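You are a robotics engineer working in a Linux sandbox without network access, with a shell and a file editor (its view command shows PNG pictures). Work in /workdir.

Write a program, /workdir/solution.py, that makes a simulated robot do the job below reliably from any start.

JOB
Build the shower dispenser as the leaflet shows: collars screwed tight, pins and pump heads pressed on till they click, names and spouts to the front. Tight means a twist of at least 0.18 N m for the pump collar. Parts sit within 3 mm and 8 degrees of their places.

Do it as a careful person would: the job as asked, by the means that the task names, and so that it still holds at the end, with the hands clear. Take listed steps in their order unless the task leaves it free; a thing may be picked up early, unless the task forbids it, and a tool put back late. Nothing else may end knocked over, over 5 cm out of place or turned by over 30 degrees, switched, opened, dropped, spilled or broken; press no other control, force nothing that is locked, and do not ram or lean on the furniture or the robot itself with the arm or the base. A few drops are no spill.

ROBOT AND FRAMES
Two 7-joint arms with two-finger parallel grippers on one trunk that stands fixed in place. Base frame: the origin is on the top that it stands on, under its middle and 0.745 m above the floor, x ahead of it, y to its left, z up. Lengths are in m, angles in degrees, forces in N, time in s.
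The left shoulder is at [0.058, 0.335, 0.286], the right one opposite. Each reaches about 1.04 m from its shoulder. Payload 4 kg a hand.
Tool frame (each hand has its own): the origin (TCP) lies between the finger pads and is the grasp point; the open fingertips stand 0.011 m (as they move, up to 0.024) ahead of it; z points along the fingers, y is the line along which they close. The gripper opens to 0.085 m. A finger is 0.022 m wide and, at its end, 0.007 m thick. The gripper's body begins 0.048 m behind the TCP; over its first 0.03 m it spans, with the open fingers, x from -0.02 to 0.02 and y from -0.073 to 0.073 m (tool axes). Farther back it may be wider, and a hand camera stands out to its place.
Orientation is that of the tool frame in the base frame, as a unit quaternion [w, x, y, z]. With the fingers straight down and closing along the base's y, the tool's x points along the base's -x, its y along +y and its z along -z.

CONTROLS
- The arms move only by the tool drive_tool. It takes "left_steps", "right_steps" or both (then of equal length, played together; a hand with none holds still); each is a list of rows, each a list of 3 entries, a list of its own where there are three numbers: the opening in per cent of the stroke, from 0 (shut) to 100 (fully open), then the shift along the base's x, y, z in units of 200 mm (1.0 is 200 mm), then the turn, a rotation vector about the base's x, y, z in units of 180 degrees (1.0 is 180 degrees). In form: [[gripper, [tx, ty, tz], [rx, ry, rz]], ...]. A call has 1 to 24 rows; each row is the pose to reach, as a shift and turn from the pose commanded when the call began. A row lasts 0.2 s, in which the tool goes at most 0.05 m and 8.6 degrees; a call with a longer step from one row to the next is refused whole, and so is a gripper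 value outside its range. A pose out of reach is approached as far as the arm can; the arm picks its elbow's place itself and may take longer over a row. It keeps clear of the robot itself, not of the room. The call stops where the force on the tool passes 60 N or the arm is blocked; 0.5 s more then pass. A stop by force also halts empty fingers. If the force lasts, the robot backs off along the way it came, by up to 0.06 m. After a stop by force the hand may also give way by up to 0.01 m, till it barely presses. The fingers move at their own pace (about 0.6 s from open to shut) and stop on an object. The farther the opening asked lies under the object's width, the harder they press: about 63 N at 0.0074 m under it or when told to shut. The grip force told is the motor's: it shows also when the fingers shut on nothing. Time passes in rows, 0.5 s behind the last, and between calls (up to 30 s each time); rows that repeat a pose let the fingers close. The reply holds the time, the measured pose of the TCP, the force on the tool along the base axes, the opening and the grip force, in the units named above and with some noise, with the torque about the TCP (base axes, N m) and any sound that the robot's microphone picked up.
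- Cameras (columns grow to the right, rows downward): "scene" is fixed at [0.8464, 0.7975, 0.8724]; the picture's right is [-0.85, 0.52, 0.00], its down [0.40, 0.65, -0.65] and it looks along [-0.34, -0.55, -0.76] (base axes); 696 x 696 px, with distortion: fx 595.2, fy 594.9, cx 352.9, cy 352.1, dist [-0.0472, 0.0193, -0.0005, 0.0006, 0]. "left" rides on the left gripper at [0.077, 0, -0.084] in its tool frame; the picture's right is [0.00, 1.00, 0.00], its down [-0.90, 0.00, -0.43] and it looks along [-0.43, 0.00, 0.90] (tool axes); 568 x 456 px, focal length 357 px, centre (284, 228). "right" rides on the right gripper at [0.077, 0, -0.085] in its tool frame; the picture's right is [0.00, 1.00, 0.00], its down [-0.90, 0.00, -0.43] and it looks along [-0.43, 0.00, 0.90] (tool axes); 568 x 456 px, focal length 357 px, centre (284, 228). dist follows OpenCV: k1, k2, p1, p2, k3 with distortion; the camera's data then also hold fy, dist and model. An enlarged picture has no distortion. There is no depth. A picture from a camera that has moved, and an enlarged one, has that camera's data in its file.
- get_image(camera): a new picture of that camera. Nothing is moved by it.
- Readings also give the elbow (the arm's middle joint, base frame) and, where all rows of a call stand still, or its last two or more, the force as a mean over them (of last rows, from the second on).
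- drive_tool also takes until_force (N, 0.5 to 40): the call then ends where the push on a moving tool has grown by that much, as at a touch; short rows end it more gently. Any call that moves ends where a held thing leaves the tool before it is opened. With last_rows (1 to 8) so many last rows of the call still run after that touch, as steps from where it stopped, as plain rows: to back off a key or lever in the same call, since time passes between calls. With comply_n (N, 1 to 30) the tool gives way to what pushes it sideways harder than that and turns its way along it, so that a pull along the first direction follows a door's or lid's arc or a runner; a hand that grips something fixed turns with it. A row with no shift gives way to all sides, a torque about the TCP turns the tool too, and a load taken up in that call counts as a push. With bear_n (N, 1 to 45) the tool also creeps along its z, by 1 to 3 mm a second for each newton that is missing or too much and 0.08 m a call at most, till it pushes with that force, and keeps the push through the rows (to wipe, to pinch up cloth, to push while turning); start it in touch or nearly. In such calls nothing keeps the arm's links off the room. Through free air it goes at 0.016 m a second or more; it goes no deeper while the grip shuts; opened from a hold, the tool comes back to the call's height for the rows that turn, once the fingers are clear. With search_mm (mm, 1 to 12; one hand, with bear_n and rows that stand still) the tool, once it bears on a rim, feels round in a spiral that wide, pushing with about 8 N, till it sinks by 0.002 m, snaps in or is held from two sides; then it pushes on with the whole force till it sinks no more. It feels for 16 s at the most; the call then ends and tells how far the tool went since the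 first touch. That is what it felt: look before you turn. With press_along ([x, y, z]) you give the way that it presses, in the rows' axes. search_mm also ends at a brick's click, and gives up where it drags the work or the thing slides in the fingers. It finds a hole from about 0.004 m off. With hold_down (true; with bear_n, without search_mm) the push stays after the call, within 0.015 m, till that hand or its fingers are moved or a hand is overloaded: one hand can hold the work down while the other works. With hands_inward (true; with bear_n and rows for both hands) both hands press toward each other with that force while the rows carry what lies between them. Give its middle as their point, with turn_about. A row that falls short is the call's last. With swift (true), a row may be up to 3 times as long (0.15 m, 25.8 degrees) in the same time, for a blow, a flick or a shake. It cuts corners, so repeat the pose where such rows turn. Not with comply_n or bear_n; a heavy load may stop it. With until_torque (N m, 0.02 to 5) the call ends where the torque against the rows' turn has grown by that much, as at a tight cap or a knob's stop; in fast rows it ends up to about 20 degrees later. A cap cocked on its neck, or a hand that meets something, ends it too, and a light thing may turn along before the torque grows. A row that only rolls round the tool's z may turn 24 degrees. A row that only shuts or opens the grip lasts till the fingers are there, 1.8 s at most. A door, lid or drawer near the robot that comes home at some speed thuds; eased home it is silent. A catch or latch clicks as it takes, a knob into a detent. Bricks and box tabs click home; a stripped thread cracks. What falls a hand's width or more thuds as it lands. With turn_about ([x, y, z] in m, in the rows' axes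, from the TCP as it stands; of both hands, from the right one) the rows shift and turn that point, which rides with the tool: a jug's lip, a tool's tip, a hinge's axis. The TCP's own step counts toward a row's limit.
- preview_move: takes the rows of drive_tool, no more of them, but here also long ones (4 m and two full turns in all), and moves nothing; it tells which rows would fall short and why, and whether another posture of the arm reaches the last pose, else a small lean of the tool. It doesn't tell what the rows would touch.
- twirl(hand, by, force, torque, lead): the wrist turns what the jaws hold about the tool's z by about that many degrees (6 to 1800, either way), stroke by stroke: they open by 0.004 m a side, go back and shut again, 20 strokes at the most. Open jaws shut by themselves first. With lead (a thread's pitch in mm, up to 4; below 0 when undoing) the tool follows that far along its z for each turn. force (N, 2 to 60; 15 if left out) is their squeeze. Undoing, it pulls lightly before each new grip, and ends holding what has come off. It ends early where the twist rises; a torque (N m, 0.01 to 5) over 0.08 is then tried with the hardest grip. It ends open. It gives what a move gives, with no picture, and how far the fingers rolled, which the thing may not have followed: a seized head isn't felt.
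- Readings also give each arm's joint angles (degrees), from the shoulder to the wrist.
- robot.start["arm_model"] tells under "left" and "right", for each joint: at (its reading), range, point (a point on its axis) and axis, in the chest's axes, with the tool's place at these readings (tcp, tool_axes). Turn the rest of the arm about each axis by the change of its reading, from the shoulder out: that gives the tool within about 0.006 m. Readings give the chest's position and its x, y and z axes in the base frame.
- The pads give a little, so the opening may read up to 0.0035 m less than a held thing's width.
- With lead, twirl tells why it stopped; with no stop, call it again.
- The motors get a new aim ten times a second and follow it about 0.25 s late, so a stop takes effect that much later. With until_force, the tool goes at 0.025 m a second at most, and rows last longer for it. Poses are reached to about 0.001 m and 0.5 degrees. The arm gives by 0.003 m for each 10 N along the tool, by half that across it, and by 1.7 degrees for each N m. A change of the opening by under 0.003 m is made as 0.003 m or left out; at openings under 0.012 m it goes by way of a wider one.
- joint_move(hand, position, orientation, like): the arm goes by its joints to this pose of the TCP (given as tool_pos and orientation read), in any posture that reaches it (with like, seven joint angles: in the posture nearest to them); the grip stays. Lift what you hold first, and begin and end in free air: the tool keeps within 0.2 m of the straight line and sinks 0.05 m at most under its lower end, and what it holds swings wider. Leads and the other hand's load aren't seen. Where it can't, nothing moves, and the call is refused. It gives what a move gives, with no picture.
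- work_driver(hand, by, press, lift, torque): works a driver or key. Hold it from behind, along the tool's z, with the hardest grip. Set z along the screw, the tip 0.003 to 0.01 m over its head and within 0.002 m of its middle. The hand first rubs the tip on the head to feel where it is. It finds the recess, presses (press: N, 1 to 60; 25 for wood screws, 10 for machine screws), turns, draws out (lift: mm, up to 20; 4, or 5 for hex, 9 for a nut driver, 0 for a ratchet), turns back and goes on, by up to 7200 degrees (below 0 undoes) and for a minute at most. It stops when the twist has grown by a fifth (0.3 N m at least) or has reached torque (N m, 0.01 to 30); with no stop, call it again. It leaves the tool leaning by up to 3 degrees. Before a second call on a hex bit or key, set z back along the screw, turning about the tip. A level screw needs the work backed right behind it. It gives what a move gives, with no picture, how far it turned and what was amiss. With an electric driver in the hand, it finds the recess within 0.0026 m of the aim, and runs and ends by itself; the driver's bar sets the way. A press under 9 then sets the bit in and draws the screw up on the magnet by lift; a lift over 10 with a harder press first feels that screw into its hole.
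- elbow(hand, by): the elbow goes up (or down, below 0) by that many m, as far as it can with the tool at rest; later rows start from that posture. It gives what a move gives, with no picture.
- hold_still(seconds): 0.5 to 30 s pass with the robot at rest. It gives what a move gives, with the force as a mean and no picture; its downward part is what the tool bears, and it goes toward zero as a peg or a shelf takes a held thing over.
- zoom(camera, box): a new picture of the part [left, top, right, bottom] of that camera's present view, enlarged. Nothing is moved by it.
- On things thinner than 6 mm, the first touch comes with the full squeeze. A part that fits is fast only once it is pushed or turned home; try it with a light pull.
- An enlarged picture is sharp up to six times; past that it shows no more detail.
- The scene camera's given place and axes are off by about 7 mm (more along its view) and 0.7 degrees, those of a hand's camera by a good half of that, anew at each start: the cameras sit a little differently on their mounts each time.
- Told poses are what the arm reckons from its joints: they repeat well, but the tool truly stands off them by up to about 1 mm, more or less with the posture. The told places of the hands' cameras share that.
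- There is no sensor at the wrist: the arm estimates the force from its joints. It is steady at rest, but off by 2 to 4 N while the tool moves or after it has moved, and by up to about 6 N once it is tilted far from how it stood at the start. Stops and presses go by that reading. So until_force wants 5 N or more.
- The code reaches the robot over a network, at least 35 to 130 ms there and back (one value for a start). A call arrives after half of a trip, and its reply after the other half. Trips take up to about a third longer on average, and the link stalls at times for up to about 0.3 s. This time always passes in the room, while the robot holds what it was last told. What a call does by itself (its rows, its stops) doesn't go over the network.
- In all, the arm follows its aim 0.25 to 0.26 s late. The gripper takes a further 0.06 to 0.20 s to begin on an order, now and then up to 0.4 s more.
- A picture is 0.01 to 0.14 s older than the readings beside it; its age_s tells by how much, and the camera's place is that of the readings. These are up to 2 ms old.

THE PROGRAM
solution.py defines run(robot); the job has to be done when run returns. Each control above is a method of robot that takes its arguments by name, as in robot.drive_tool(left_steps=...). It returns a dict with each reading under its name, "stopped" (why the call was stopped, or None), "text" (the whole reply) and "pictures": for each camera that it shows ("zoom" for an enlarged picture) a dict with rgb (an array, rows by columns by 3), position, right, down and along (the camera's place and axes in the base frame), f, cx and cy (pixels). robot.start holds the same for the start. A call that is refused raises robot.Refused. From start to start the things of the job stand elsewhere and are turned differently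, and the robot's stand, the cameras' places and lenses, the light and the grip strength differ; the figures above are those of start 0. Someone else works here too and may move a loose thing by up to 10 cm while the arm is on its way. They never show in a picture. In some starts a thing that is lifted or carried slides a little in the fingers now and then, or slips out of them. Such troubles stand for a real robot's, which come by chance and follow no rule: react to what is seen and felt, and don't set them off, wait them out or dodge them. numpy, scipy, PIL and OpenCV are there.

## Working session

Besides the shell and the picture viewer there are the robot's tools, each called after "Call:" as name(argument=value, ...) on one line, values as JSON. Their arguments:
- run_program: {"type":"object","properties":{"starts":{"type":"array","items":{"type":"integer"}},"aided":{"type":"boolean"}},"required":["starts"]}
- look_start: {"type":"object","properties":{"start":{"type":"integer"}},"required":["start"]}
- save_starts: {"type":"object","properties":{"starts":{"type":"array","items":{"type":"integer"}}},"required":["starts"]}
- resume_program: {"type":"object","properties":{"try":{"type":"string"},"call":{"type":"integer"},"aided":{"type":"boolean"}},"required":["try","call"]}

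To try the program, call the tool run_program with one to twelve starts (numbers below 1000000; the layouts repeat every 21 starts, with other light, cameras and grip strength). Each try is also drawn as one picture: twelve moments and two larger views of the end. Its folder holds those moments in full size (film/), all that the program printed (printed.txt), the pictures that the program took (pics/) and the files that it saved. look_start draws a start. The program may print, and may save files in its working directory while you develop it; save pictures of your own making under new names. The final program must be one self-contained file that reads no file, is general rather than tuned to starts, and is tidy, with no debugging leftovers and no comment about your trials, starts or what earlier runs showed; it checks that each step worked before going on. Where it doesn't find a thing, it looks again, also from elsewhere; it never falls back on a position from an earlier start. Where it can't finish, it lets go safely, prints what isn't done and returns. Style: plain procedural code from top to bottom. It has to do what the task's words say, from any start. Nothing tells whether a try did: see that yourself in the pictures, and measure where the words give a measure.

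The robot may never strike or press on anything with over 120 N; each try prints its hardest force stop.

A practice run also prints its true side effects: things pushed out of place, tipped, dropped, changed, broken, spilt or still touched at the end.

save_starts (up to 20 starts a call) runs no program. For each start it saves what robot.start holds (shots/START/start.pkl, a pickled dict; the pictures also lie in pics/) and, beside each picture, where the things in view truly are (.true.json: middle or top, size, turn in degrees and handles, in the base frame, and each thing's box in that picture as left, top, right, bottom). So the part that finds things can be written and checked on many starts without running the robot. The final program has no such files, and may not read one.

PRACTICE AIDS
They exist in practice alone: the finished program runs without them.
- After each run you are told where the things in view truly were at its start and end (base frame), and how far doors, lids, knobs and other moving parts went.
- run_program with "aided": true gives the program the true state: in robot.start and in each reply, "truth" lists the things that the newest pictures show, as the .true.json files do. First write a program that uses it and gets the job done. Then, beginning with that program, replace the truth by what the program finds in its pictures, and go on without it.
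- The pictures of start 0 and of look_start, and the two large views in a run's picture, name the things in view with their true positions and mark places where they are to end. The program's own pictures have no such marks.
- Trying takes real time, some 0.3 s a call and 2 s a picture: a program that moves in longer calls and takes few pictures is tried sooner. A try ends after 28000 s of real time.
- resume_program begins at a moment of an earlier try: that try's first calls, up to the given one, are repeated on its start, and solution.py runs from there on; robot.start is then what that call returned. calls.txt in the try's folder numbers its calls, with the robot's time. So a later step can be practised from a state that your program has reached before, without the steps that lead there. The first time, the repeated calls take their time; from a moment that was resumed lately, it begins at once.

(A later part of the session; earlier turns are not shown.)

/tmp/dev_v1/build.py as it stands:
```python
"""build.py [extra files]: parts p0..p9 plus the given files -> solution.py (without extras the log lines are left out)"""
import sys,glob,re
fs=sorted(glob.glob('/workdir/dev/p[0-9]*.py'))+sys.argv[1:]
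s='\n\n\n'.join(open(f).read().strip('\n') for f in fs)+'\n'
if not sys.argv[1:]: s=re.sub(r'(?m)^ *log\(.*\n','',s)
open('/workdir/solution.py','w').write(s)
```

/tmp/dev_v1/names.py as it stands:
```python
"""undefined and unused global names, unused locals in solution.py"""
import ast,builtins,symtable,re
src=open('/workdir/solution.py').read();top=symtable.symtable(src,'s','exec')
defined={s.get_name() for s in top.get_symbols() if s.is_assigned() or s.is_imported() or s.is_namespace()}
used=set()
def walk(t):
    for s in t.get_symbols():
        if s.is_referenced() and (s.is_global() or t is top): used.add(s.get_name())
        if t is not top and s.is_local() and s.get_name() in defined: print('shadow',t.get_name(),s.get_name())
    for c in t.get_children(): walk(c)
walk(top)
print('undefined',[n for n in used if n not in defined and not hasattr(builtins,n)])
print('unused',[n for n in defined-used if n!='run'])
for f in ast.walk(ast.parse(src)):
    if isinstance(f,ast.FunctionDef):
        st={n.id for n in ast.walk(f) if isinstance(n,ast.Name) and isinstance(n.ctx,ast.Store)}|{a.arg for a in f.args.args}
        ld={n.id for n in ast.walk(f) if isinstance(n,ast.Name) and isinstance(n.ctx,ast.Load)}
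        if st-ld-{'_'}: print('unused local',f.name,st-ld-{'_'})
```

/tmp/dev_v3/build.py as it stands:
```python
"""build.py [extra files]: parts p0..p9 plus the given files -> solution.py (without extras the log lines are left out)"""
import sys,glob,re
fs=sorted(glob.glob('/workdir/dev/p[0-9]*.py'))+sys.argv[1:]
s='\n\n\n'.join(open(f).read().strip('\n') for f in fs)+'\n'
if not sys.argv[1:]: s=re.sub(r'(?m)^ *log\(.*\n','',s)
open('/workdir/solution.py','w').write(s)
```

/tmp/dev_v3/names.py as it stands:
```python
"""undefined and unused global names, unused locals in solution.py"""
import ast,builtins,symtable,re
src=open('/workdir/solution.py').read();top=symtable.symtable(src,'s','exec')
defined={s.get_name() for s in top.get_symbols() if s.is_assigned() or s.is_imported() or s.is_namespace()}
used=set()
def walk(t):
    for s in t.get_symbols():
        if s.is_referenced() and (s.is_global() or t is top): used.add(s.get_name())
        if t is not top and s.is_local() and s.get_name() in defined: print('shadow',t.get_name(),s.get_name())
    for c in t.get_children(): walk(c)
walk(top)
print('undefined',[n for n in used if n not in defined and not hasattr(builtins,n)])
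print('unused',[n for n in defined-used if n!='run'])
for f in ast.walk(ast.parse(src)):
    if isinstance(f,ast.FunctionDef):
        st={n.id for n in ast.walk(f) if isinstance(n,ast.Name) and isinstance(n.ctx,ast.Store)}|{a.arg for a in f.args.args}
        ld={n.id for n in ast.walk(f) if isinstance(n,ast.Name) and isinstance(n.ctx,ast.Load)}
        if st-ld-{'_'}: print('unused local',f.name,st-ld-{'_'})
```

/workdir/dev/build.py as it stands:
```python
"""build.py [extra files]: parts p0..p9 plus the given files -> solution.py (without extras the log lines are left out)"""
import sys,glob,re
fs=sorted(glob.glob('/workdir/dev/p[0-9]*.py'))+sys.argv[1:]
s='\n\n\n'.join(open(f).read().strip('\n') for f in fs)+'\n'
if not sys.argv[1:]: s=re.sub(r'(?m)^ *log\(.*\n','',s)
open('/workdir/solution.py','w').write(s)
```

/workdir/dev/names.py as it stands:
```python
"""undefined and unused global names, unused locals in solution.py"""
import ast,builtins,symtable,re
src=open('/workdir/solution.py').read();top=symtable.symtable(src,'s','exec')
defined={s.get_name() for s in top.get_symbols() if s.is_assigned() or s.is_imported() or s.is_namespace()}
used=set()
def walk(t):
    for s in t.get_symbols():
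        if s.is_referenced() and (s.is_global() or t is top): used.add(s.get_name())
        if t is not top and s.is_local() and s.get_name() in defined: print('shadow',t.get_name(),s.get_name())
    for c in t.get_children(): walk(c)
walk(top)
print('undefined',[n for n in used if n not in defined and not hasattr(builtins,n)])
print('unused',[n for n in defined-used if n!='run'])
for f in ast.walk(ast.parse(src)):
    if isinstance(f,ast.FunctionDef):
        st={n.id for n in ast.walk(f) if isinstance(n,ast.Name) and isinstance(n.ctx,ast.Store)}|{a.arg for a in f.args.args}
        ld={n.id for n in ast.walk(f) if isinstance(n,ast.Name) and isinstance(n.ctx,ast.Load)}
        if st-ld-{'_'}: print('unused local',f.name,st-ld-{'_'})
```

Call:
resume_program(try="036_start208", call=367, aided=true)

```text
start 208: the program ran to its end; ended at 1264 s after 500 calls; force stops 0; side effects: none; picture: runs/039_start208/film.png
truly, at the start (base frame, m): refill bottle middle [0.221, -0.055, 0.064], turned -30.0 degrees; name plate middle [0.301, -0.272, 0.027], turned 45.0 degrees; dosing pump middle [0.52, 0.237, 0.078], turned 45.0 degrees; refill bottle middle [0.127, -0.112, 0.064], turned 134.0 degrees; name plate middle [0.417, -0.156, 0.027], turned 45.0 degrees; dosing pump middle [0.578, 0.295, 0.078], turned 45.0 degrees; refill bottle middle [0.272, -0.011, 0.064], turned 45.0 degrees; name plate middle [0.359, -0.214, 0.027], turned 45.0 degrees; dosing pump middle [0.636, 0.353, 0.078], turned 45.0 degrees; locking bar middle [0.53, -0.021, 0.025], turned 45.0 degrees; drip trough middle [0.26, -0.119, 0.02], turned 45.0 degrees; drip grid middle [0.313, -0.171, 0.023], turned 45.0 degrees; pump collar middle [0.566, 0.191, 0.022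], turned 45.0 degrees; pump head middle [0.621, 0.135, 0.021], turned 45.0 degrees; pump collar middle [0.616, 0.26, 0.022], turned 57.0 degrees; pump head middle [0.679, 0.193, 0.021], turned 45.0 degrees
truly, at the end (base frame, m): refill bottle middle [0.377, 0.044, 0.07], turned -45.0 degrees; name plate middle [0.398, 0.023, 0.039], turned 44.0 degrees; dosing pump middle [0.52, 0.237, 0.078], turned 45.0 degrees; refill bottle middle [0.42, 0.089, 0.07], turned 135.0 degrees; name plate middle [0.441, 0.067, 0.039], turned 45.0 degrees; refill bottle middle [0.465, 0.132, 0.07], turned 45.0 degrees; name plate middle [0.486, 0.11, 0.039], turned 45.0 degrees; dosing pump middle [0.636, 0.353, 0.078], turned 45.0 degrees; locking bar middle [0.42, 0.088, 0.104], turned 45.0 degrees; drip trough middle [0.463, 0.045, 0.026], turned 45.0 degrees; drip grid middle [0.462, 0.045, 0.032], turned 45.0 degrees; pump collar middle [0.377, 0.044, 0.117], turned 39.0 degrees; pump head middle [0.621, 0.135, 0.021], turned 45.0 degrees; pump collar middle [0.616, 0.259, 0.022], turned 57.0 degrees; pump head middle [0.679, 0.193, 0.021], turned 45.0 degrees; pump collar middle [0.682, 0.307, 0.022], turned 45.0 degrees
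second pin True
pump of the green bottle True
collar of the green bottle True
head of the green bottle True
```

```bash
cd /workdir; sed -n '/=====/,$p' runs/039_start208/log.txt | grep -v "snap \|travel\|recognise\| base \|look_in_hand\|choose_goal\|inspect \|last look\|stroke" | cut -c1-175
```

```text
 384  447.8  ===== misplace second
 384  447.8  plan second pin ('right', '14.3', 31.0, 'W[210.2 183.9  27.3 180.  -59.4 139.5]', 'W[ 19.6 100.  117.9 180.   30.   -0. ]', '4.0', False) cpu0.8
 390  484.2   inspected 0.914585341783809 way1 W[ 191.7  198.9    7.5  -88.9   89.8 -129.6]
 391  484.2  plan second pin ('right', '13.3', 31.0, 'W[209.1 184.   27.1 180.  -60.  139.3]', 'W[   0.    80.4  117.9 -180.    30.   -90. ]', '4.2', False) cpu0.4
 398  493.9  take second pin leg -> True cpu0.1
 400  494.9   in hand 0.8732519146855651 (0.49793926617088413, 0.12060721969573372)
 400  494.9  misplace W[  2.5 116.4 124.6 179.1 -50.7 -91.4]
 401  498.1  ## drive_tool {'right hand out of reach, approached as far as the arm can': 'row 11 (row 11: joint 4 at its end (1 is at the shoulder); short by 0.005 m and 4.0 d
 402  499.3  ## drive_tool {'right hand out of reach, approached as far as the arm can': 'row 2 (row 2: joint 4 at its end (1 is at the shoulder); short by 0.004 m and 4.0 deg
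 403  500.4  ## drive_tool {'right hand out of reach, approached as far as the arm can': 'row 2 (row 2: joint 4 at its end (1 is at the shoulder); short by 0.004 m and 3.0 deg
 405  502.6  ## drive_tool {'right hand out of reach, approached as far as the arm can': 'row 1 (row 1: joint 4 at its end (1 is at the shoulder); short by 0.007 m and 0.0 deg
 406  503.7  ## drive_tool {'right hand out of reach, approached as far as the arm can': 'row 1 (row 1: joint 4 at its end (1 is at the shoulder); short by 0.022 m and 0.0 deg
 409  504.8  measured None 0.0
 409  504.8  aslant None 0.0
 409  504.8  FASTEN False W[  0. 100.  95.   0.   0.   0.]
 409  504.8  ===== second pin
 409  504.8  plan second pin ('right', '2.5', 31.0, 'W[   0.   100.   120.5  180.     0.  -150. ]', 'W[   0.   100.   120.5 -180.     0.  -150. ]', '0.0', False) cpu0.6
 419  525.1   measured None 0.0
 419  525.1   aslant None 0.0
 423  528.2   seek second pin right arr(15, 3) 0.72 True -> True cpu0.4
 423  528.2  plan second pin ('left', '13.6', 25.0, 'W[168.9 166.2  27.  180.  -45.5 -18.9]', 'W[ -9.6 116.6 112.2 180.   45.  120. ]', '8.2', False) cpu1.9
 431  547.8   inspected 0.9251137432890846 way1 W[185.  161.8   8.1 179.4  89.7 -19.3]
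 435  551.0   examined 0.8706330082826226 0.8706330082826226 way1 W[184.9 161.8   8.1 169.4  89.9 -29.5]
 437  552.7  plan second pin ('left', '12.6', 21.0, 'W[168.6 167.3  27.2 180.  -45.1 -18.8]', 'W[ -9.6 116.6 112.2 180.   45.  120. ]', '8.2', False) cpu1.8
 445  564.3  take second pin leg -> True cpu0.1
 453  578.1    in hand 0.9119684586356261 (0.4431918887992766, 0.7700941576048346)
 455  581.9   ## drive_tool {'stopped': 'stopped in row 5 (left hand): the force on the tool changed by as much as was asked; the commanded pose now li'} [-2.4, -0.1, 0.2] 0.0
 462  587.1   push_home left 14 -> False cpu0.0
 462  587.1   short 8.367663096298571
 465  589.9  put second pin leg -> True cpu0.8
 471  593.1  measured W[ -0.  100.6 102.9   0.6   0.   -0.3] 0.9239012159270193
 480  601.9    measured W[  0.   99.9 102.7   1.1   0.2  -0.4] 0.9951247334799818
 481  603.8   come_upright second pin 107.50 0 -> (left,W[  0.   99.7 131.4 179.9   0.1 120.1]) cpu1.1
 483  606.5   ## drive_tool {'stopped': 'stopped in row 5 (left hand): the force on the tool changed by as much as was asked; the commanded pose now li'} [-1.2, -0.4, 0.7] 0.0
 487  609.4    ## drive_tool {'heard': 'snap'} [-3.4, 2.0, 15.4] 0.0 52.0
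 488  610.2   push_home left 52 -> True cpu0.0
 490  612.3  press second pin -> None cpu1.1
 496  615.4  measured W[  0.1 100.2  95.1   0.3  -0.1  -0.4] 0.9938388164159591
 496  615.4  done second pin W[  0.1 100.2  95.1   0.3  -0.1  -0. ]
 496  615.4  ===== pump of the green bottle
 496  615.4  plan pump of the green bottle ('left', '2.0', 28.0, 'W[-34.3 256.3 125.8 179.8  -0.1 120.2]', 'W[  0.  -62.  139.3 180.    0.   90. ]', '0.0', False) cpu0.6
 500  620.9   inspected 0.9878062009811401 way0 W[-35.3 257.1  97.8   0.   -0.1  -1. ]
 501  620.9  plan pump of the green bottle ('left', '2.0', 28.0, 'W[-35.3 257.  125.9 179.9   0.  120. ]', 'W[  0.  -62.  139.3 180.    0.   90. ]', '0.0', False) cpu0.3
 508  631.0  take pump of the green bottle leg -> True cpu0.1
 513  635.3    in hand 0.893281763559765 (0.23062628754948167, 0.332607146302884)
 516  643.5   short 0.16174231938384764
 519  646.3  put pump of the green bottle leg -> True cpu0.5
 525  649.5  measured W[ -0.7 -63.1 110.4   0.1   0.1  -0.1] 0.9364399754193586
 525  649.5  done pump of the green bottle W[ -0.7 -63.1 110.4   0.1   0.1   0. ]
 525  649.5  ===== misplace collar of the green
 525  649.5  plan collar of the green bottle ('left', '2.8', 45.0, 'W[  29.2  174.8   26.1 -180.     0.    30. ]', 'W[ -0.  -62.  122.4 180.    0.   90. ]', '0.0', False) cpu0
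 530  659.1   inspected 0.836090795831972 way0 W[ 29.4 174.5  -1.3  -0.    0.    5.2]
 534  662.2   examined 0.8017318950354456 0.8394543887869734 way-1 W[ 29.2 174.4  -1.7  -0.7   0.1 -65.5]
 536  674.6  plan collar of the green bottle ('left', '2.6', 45.0, 'W[ 29.6 174.5  26.1 180.    0.1  30. ]', 'W[ -0.  -62.  122.4 180.    0.   30. ]', '0.0', False) cpu0.2
 543  683.6  take collar of the green bottle leg -> True cpu0.1
 545  684.6   in hand 0.8108195454432049 (0.2197838111936994, 0.15470930088666485)
 545  684.6  misplace W[ -1.1 -47.8 149.7 145.8  29.3  35.8]
 549  692.7  MOVED drive_tool pump collar [ -1. -60. 138.] -> [  1. -61. 130.] tilt 44 44 yaw 65.0 70.0 in tool [ 5. -1.  7.] dist 25
 555  699.3    TRUTH unknown pump collar [  1. -61. 130.] 70.0 44 off 25
 559  701.4    measured W[ -1.4 -60.  101.8  -0.9  -0.3   0.4] 0.47624517861491017
 559  701.4    aslant W[ -0.9 -66.9 124.9 -21.7  38.7  33.5] 0.7614375609508779
 559  701.4   come_upright collar of the green bottle 108.70 42 -> None cpu18.2
 559  701.4  tighten collar of the green bottle -> None cpu18.2
 564  721.5  measured W[ -0.9 -67.  125.4   0.4  43.6  66. ] 0.8838837801322004
 564  721.5  FASTEN False W[ -0.9 -67.  125.4   0.3  43.6  65.9]
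 564  721.5  ===== collar of the green bottle
 564  721.5  plan collar of the green bottle ('left', '5.6', 45.0, 'W[   5.5  -52.9  147.8 -179.8   28.6   65.8]', 'W[ -2.1 -65.7 121.9 180.  -15.   60. ]', '0.0', False) cpu0
 572  729.0   measured W[ -0.9 -66.3 125.   -0.5  43.8  66.5] 0.9003448864982383
 575  731.8  plan collar of the green bottle ('left', '5.5', 45.0, 'W[   5.1  -51.9  147.3 -180.    28.8   67.2]', 'W[ -2.1 -65.7 121.9 180.  -15.   60. ]', '0.0', False) cpu0
 582  740.8  take collar of the green bottle leg -> True cpu0.1
 589  746.9    in hand 0.8842175676224635 (0.534325096159266, 0.36185652303393)
 591  752.2   ## drive_tool {'stopped': 'stopped in row 14 (left hand): the force on the tool changed by as much as was asked; the commanded pose now l'} [-1.7, 0.8, 0.9] 0.02
 591  752.2   short 8.12866036415383
 594  755.2  put collar of the green bottle leg -> True cpu0.5
 602  760.7    measured W[ -0.1 -61.9 101.6   0.3  -0.4   2.4] 0.8707924870103978
 603  762.5   come_upright collar of the green bottle 108.70 42 -> (left,W[  -0.2  -62.   130.7 -179.9    0.1   60. ]) cpu1.0
 620  852.2  tighten collar of the green bottle -> None cpu1.2
 626  855.4  measured W[  0.5 -62.2  96.4   0.1   0.7  -0.4] 0.8619441081856436
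 626  855.4  done collar of the green bottle W[  0.5 -62.2  96.4   0.1   0.7   0. ]
 626  855.4  ===== misplace head of the green
 626  855.4  plan head of the green bottle ('left', '2.5', 42.0, 'W[  90.5  339.2   28.  -179.8    0.    29.9]', 'W[  0.  -62.  159.6 180.    0.   30. ]', '0.0', False) cpu0.2
 631  863.1   inspected 0.9659511419396113 way0 W[ 88.8 339.5   0.3   0.2   0.1   0.2]
 632  863.1  plan head of the green bottle ('left', '2.5', 42.0, 'W[  88.8  339.4   28.  -179.8    0.    30.2]', 'W[  0.  -62.  159.6 180.    0.   30. ]', '0.0', False) cpu0.1
 639  872.2  take head of the green bottle leg -> True cpu0.1
 641  873.2   in hand 0.9265589530742068 (0.35031748064600654, 0.333224102767068)
 641  873.2  misplace W[  21.8  -61.2  156.9 -142.6   34.7   53.9]
 646  896.0  ## drive_tool {'left hand out of reach, approached as far as the arm can': 'row 3 (row 3: joint 6 at its end (1 is at the shoulder); short by 0.005 m and 1.0 degr
 648  897.7  ## drive_tool {'left hand out of reach, approached as far as the arm can': 'row 1 (row 1: joint 6 at its end (1 is at the shoulder); short by 0.006 m and 0.0 degr
 649  898.4  ## drive_tool {'left hand out of reach, approached as far as the arm can': 'row 1 (row 1: joint 6 at its end (1 is at the shoulder); short by 0.022 m and 1.0 degr
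 652  899.5  measured W[  2.  -74.3 143.4  -0.5  -1.3  -0.1] 0.5686044500426215
 652  899.5  aslant W[ -22.1  -41.9  148.6 -156.9   16.8 -160.3] 0.5609781307465135
 652  899.5  FASTEN False W[  2.  -74.3 143.4  -0.5  -1.3  -0.1]
 652  899.5  ===== head of the green bottle
 652  899.5  plan head of the green bottle ('left', '2.8', 42.0, 'W[  1.4 -74.1 171.  178.9  -0.8  29.9]', 'W[  0.  -62.  159.6 180.    0.   30. ]', '0.0', False) cpu0.1
 661  917.9   measured W[ 11.1 -58.3 129.1  -2.2  -2.3  -0.8] 0.5301763336029643
 661  917.9   aslant W[ -20.7  -73.2  149.2    4.1   61.6 -174.9] 0.2578346805265167
 674  945.2   seek head of the green bottle left arr(15, 3) 0.72 True -> False cpu34.2
 679  985.3   seek head of the green bottle scene arr(28, 3) 0.72 True -> True cpu4.1
 679  985.3  find head of the green bottle -> True cpu4.1
 679  985.3  plan head of the green bottle ('left', '13.3', 79.0, 'W[ 118.5  121.6   21.4 -179.7  -30.    58. ]', 'W[ 18.5 -70.7 159.6 180.   60.  -90. ]', '0.0', False) cpu0.
 685  999.6   inspected 0.9450901281238057 way3 W[147.2 136.2  12.7 -90.   -0.2 149.1]
 685  999.6   examined 0.9147340313267688 0.9147340313267688 way3 W[147.2 136.3  12.7 -90.   -0.2 149.2]
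 686  999.6  plan head of the green bottle ('left', '13.1', 79.0, 'W[ 117.2  122.    21.4 -179.7  -30.    59.1]', 'W[ 18.5 -70.7 159.6 180.   60.  -90. ]', '0.0', False) cpu0.
 693 1010.2  take head of the green bottle leg -> False cpu0.1
 693 1010.2  plan head of the green bottle ('left', '13.4', 79.0, 'W[ 117.2  122.    21.4  179.7   30.  -120.9]', 'W[ 18.5 -70.7 159.6 180.  -60.   90. ]', '0.0', False) cpu0.
 698 1023.8   inspected 0.7422237614045487 way3 W[143.9 134.7  12.7 -90.   -0.2 147.8]
 702 1027.2   examined 0.6514989265999382 0.8991897898875765 way-1 W[146.1 137.1  11.1 -83.7  10.3 146.8]
 704 1037.2  plan head of the green bottle ('left', '3.7', 34.3, 'W[139.5 132.8  28.7 173.7 -10.3 -33.2]', 'W[  34.9 -212.2   29.1  179.8   -0.2 -180. ]', '0.0', True) cpu1.9
 710 1047.1   inspected 0.9050978003141774 way-1 W[146.8 137.6  12.2 -86.3  11.2 147.3]
 714 1050.4   examined 0.9184512581285642 0.9184512581285642 way-1 W[146.6 137.4  12.1 -84.7  10.9 147.4]
 716 1053.2  plan head of the green bottle ('left', '3.6', 34.3, 'W[139.7 132.9  29.5 174.7 -10.9 -32.6]', 'W[  34.9 -212.2   29.1  179.8   -0.2 -180. ]', '0.0', True) cpu0.1
 723 1062.7  take head of the green bottle leg -> True cpu0.1
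 728 1070.5    in hand 0.9578451091579508 (0.25078651313258293, 0.2988980958172136)
 730 1073.7   short 0.8011119486499965
 733 1076.7  put head of the green bottle leg -> True cpu0.3
 733 1076.7  plan head of the green bottle ('left', '11.9', 79.0, 'W[  53.4 -200.4   23.4  179.8  -29.8  -89.9]', 'W[ 18.5 -73.3 153.  180.   60.  -90. ]', '0.0', False) cpu0.
 739 1084.7   inspected 0.9109434456080417 way3 W[  38.9 -222.4   12.1  -89.9    0.2    2.2]
 743 1087.9   examined 0.9449490068556015 0.9464539969077932 way3 W[  39.1 -222.5   12.1  -89.8    0.2    1.1]
 745 1090.5  plan head of the green bottle ('left', '11.6', 79.0, 'W[  57.1 -200.9   23.4  179.8  -29.9  -88.3]', 'W[ 18.5 -73.3 153.  180.   60.  -90. ]', '0.0', False) cpu0.
 750 1097.5   ## drive_tool {'stopped': 'stopped in row 1 (left hand): the held thing left the tool; the commanded pose is now the measured one'} [-2.4, 0.3, -0.3] 0.0554 0.6
 752 1100.0  take head of the green bottle leg -> False cpu0.1
 752 1100.0  plan head of the green bottle ('left', '19.6', 79.0, 'W[  57.1 -200.9   23.4  179.8  -29.9  -88.3]', 'W[ 18.5 -73.3 153.  180.   60.  -90. ]', '0.0', False) cpu1.
 755 1102.9   inspected 0.6359136094904563 way3 W[  42.4 -223.7   12.1  -89.9    0.2   -0.5]
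 759 1106.2   examined 0.9331037906547861 0.9389382959647867 way3 W[  43.9 -223.4   12.1  -89.8    0.2    0.1]
 761 1108.9  plan head of the green bottle ('left', '18.8', 79.0, 'W[  62.5 -202.6   23.4  179.8  -29.8  -90.2]', 'W[ 18.5 -73.3 153.  180.   60.  -90. ]', '0.0', False) cpu1.
 766 1117.3  take head of the green bottle leg -> True cpu0.0
 767 1119.7    ## drive_tool {'stopped': 'stopped in row 6 (left hand): the held thing left the tool; the commanded pose is now the measured one', 'heard': 'thud'} [-1.8, -0.1
 767 1119.7  put head of the green bottle leg -> False cpu0.5
 772 1127.2   seek head of the green bottle scene arr(28, 3) 0.72 True -> True cpu3.8
 772 1127.2  find head of the green bottle -> True cpu3.9
 772 1127.2  plan head of the green bottle ('right', '16.0', 79.0, 'W[ 169.8 -164.2   18.3  179.7  -60.2  174.4]', 'W[ 18.5 -55.5 157.8 180.   30.   90. ]', '0.0', False) cpu0
 777 1143.0   inspected 0.8230354659006557 way2 W[ 141.9 -178.4   11.8   90.2   -0.1   78.3]
 781 1146.2   examined 0.7643913634407212 0.8511321799633098 way-1 W[ 141.4 -179.2   10.4   82.2   10.2   84.4]
 783 1165.1  plan head of the green bottle ('right', '15.4', 79.0, 'W[ 169.5 -160.6   24.1 -155.1  -65.2  151.6]', 'W[ 18.5 -48.5 160.2 180.   15.   90. ]', '0.0', False) cpu0
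 786 1167.3   inspected 0.8657629135639788 way-1 W[ 142.1 -179.5   10.3   80.7   11.6   85.5]
 790 1170.6   examined 0.8578631984072216 0.8578631984072216 way-1 W[ 142.6 -179.2   11.    81.5   11.2   85.4]
 792 1187.0  plan head of the green bottle ('right', '15.4', 79.0, 'W[ 170.1 -159.8   24.6 -153.7  -64.1  151.5]', 'W[ 18.5 -48.5 160.2 180.   15.   90. ]', '0.0', False) cpu0
 799 1195.8  take head of the green bottle leg -> True cpu0.1
 807 1207.9    in hand 0.9628083921536565 (0.20979938274439835, 0.027454994337429272)
 809 1211.5   ## drive_tool {'stopped': 'stopped in row 5 (right hand): the force on the tool changed by as much as was asked; the commanded pose now l'} [0.6, 0.4, 8.7] 0.056
 810 1212.6    ## drive_tool {'stopped': 'stopped in row 2 (right hand): the held thing left the tool; the commanded pose is now the measured one', 'the right tool went since 
 810 1212.6   feel_round right -> None cpu0.0
 810 1212.6   short 9.55122341785551
 811 1213.6   ## drive_tool {'stopped': 'stopped in row 3 (right hand): the held thing left the tool; the commanded pose is now the measured one'} [-1.4, -0.1, -0.8] 0.0538 0.
 811 1213.6  put head of the green bottle leg -> False cpu0.6
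 820 1219.8  measured W[ -0.2 -62.6 137.3  -0.5  -4.9   0.3] 0.9108510691700684
 825 1222.5  measured W[ -0.3 -63.  135.8  -0.   -7.6   2.1] 0.9323174236663676
 825 1222.5  plan head of the green bottle ('right', '3.0', 42.0, 'W[ -3.9 -63.1 163.1 176.2   6.6 151.9]', 'W[  0.  -62.  159.6 180.    0.  150. ]', '0.0', False) cpu0.1
 833 1230.3   measured W[  0.4 -62.8 137.2   0.5  -7.8   2.6] 0.9305235549293862
 836 1233.0  plan head of the green bottle ('right', '2.8', 42.0, 'W[ -3.3 -63.1 164.6 175.7   6.5 152.4]', 'W[  0.  -62.  159.6 180.    0.  150. ]', '0.0', False) cpu0.1
 843 1241.5  take head of the green bottle leg -> True cpu0.1
 847 1243.5    in hand 0.8981830747884273 (0.18201447275615967, 0.3988966421143521)
 849 1247.2   ## drive_tool {'stopped': 'stopped in row 5 (right hand): the force on the tool changed by as much as was asked; the commanded pose now l'} [0.5, -0.1, -0.8] 0.0
 853 1250.1    ## drive_tool {'heard': 'snap'} [-2.3, 0.3, 15.7] 0.0257 38.4
 854 1250.9   push_home right 50 -> True cpu0.0
 854 1250.9   short 0.5342120853247536
 857 1254.4  put head of the green bottle leg -> True cpu0.4
 863 1257.6  measured W[ -0.3 -61.7 134.2  -1.2   0.2  -0.5] 0.8832250789054364
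 863 1257.6  done head of the green bottle W[ -0.3 -61.7 134.2  -1.2   0.2  -0.5]
```

```bash
cd /workdir; python dev/build.py; python dev/names.py | tail -3; cp solution.py dev/clean_v5.py; wc solution.py; diff dev/clean_v4.py solution.py; python -c "import ast;ast.parse(open('solution.py').read())"
```

```text
shadow roll_to k
undefined []
unused []
  2297  16029 116493 solution.py
1738c1738
<     """Look from two sides at a part that is in the dispenser and note its pose. Tells whether it was seen there."""
---
>     """Look from two sides at a part that is in the dispenser, or lies aslant on it, and note its pose. Tells whether it was seen there."""
1750a1751,1755
>     if score < CERTAIN and not part['fast']:
>         spots = [where(part) + [0, 0, up] for up in (0, 0.8 * min(part['entry'], 30))]
>         aslant, _, U = max((weigh(views, part, *recognise_anyhow(part, view, spot)[1:]) for view in views for spot in spots), key=first)
>         if aslant > max(score, DOUBTFUL) and (score < DOUBTFUL or angle(T[:3, 2], U[:3, 2]) > 10):
>             score, T = aslant, U
1921c1926
<     """See how a part sits in the fingers. Tells whether it is there."""
---
>     """See how a part sits in the fingers; the more it seems to have turned there, the better it has to agree. Tells whether it is there."""
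1923c1928,1929
<     T = fit([(view, body)], expected, (1.5, 0.3, 0.5, 0.7, 1.5, 1), (1.5, 1.2, 0.8, 0.5, 0.3, 0.3), axes=axes)[0]
---
>     reaches = (1.5, 1.2, 0.8, 0.5, 0.3, 0.3)
>     T = fit([(view, body)], expected, (1.5, 0.3, 0.5, 0.7, 1.5, 1), reaches, axes=axes)[0]
1929,1937c1935,1947
<         turned = [pivot @ turn('y', tilt) @ inverse(pivot) @ expected for tilt in range(-48, 49, 3)]
<         scores = np.array([scan(view, body, U, shifts, 0.8) for U in turned]) - 0.04 / reach * np.linalg.norm(shifts, axis=1)
<         for row in np.argsort(-scores.max(1))[:4]:
<             U = shift(*shifts[scores[row].argmax()]) @ turned[row]
<             U = fit([(view, body)], U, (3, 0.3, 3, 0.7, 4, 1), (1.5, 1.2, 0.8, 0.5, 0.3, 0.3), axes=axes)[0]
<             agrees = agreement(view, body, part['colour'], U) - 0.03
<             if agrees > score:
<                 score, T = agrees, U
<     if score > 0.4:
---
>         ways = [([turn('y', tilt) for tilt in range(-48, 49, 3)], (3, 0.3, 3, 0.7, 4, 1), 0.03)]
>         if width(view['name']) > 10:  # a thin part cannot sit skewed between the pads
>             ways.append(([turn(axis, skew) @ turn('y', tilt) for axis in 'xz' for skew in (-12, -8, -4, 4, 8, 12) for tilt in (-10, 0, 10)],
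>                          (3, 0.8, 3, 4, 4, 4), 0.08))
>         for turns, spread, less in ways:
>             turned = [pivot @ R @ inverse(pivot) @ expected for R in turns]
>             scores = np.array([scan(view, body, U, shifts, 0.8) for U in turned]) - 0.04 / reach * np.linalg.norm(shifts, axis=1)
>             for row in np.argsort(-scores.max(1))[:4]:
>                 U = fit([(view, body)], shift(*shifts[scores[row].argmax()]) @ turned[row], spread, reaches, axes=axes)[0]
>                 agrees = agreement(view, body, part['colour'], U) - less - gap(U, expected)[1] / 350
>                 if agrees > score:
>                     score, T = agrees, U
>     if score > LIKELY:
1939c1949
<     return score > 0.4
---
>     return score > LIKELY
2133c2143
<         part['fast'] = push_home(hand, 52) or tool(hand)[2, 3] < T[2, 3] + 1.5
---
>         clicked, home = push_home(hand, 52), tool(hand)[2, 3] < T[2, 3] + 1.5
2134a2145
>         part['fast'] = clicked or home and measure(part, hand, CERTAIN) and seated(part)
```

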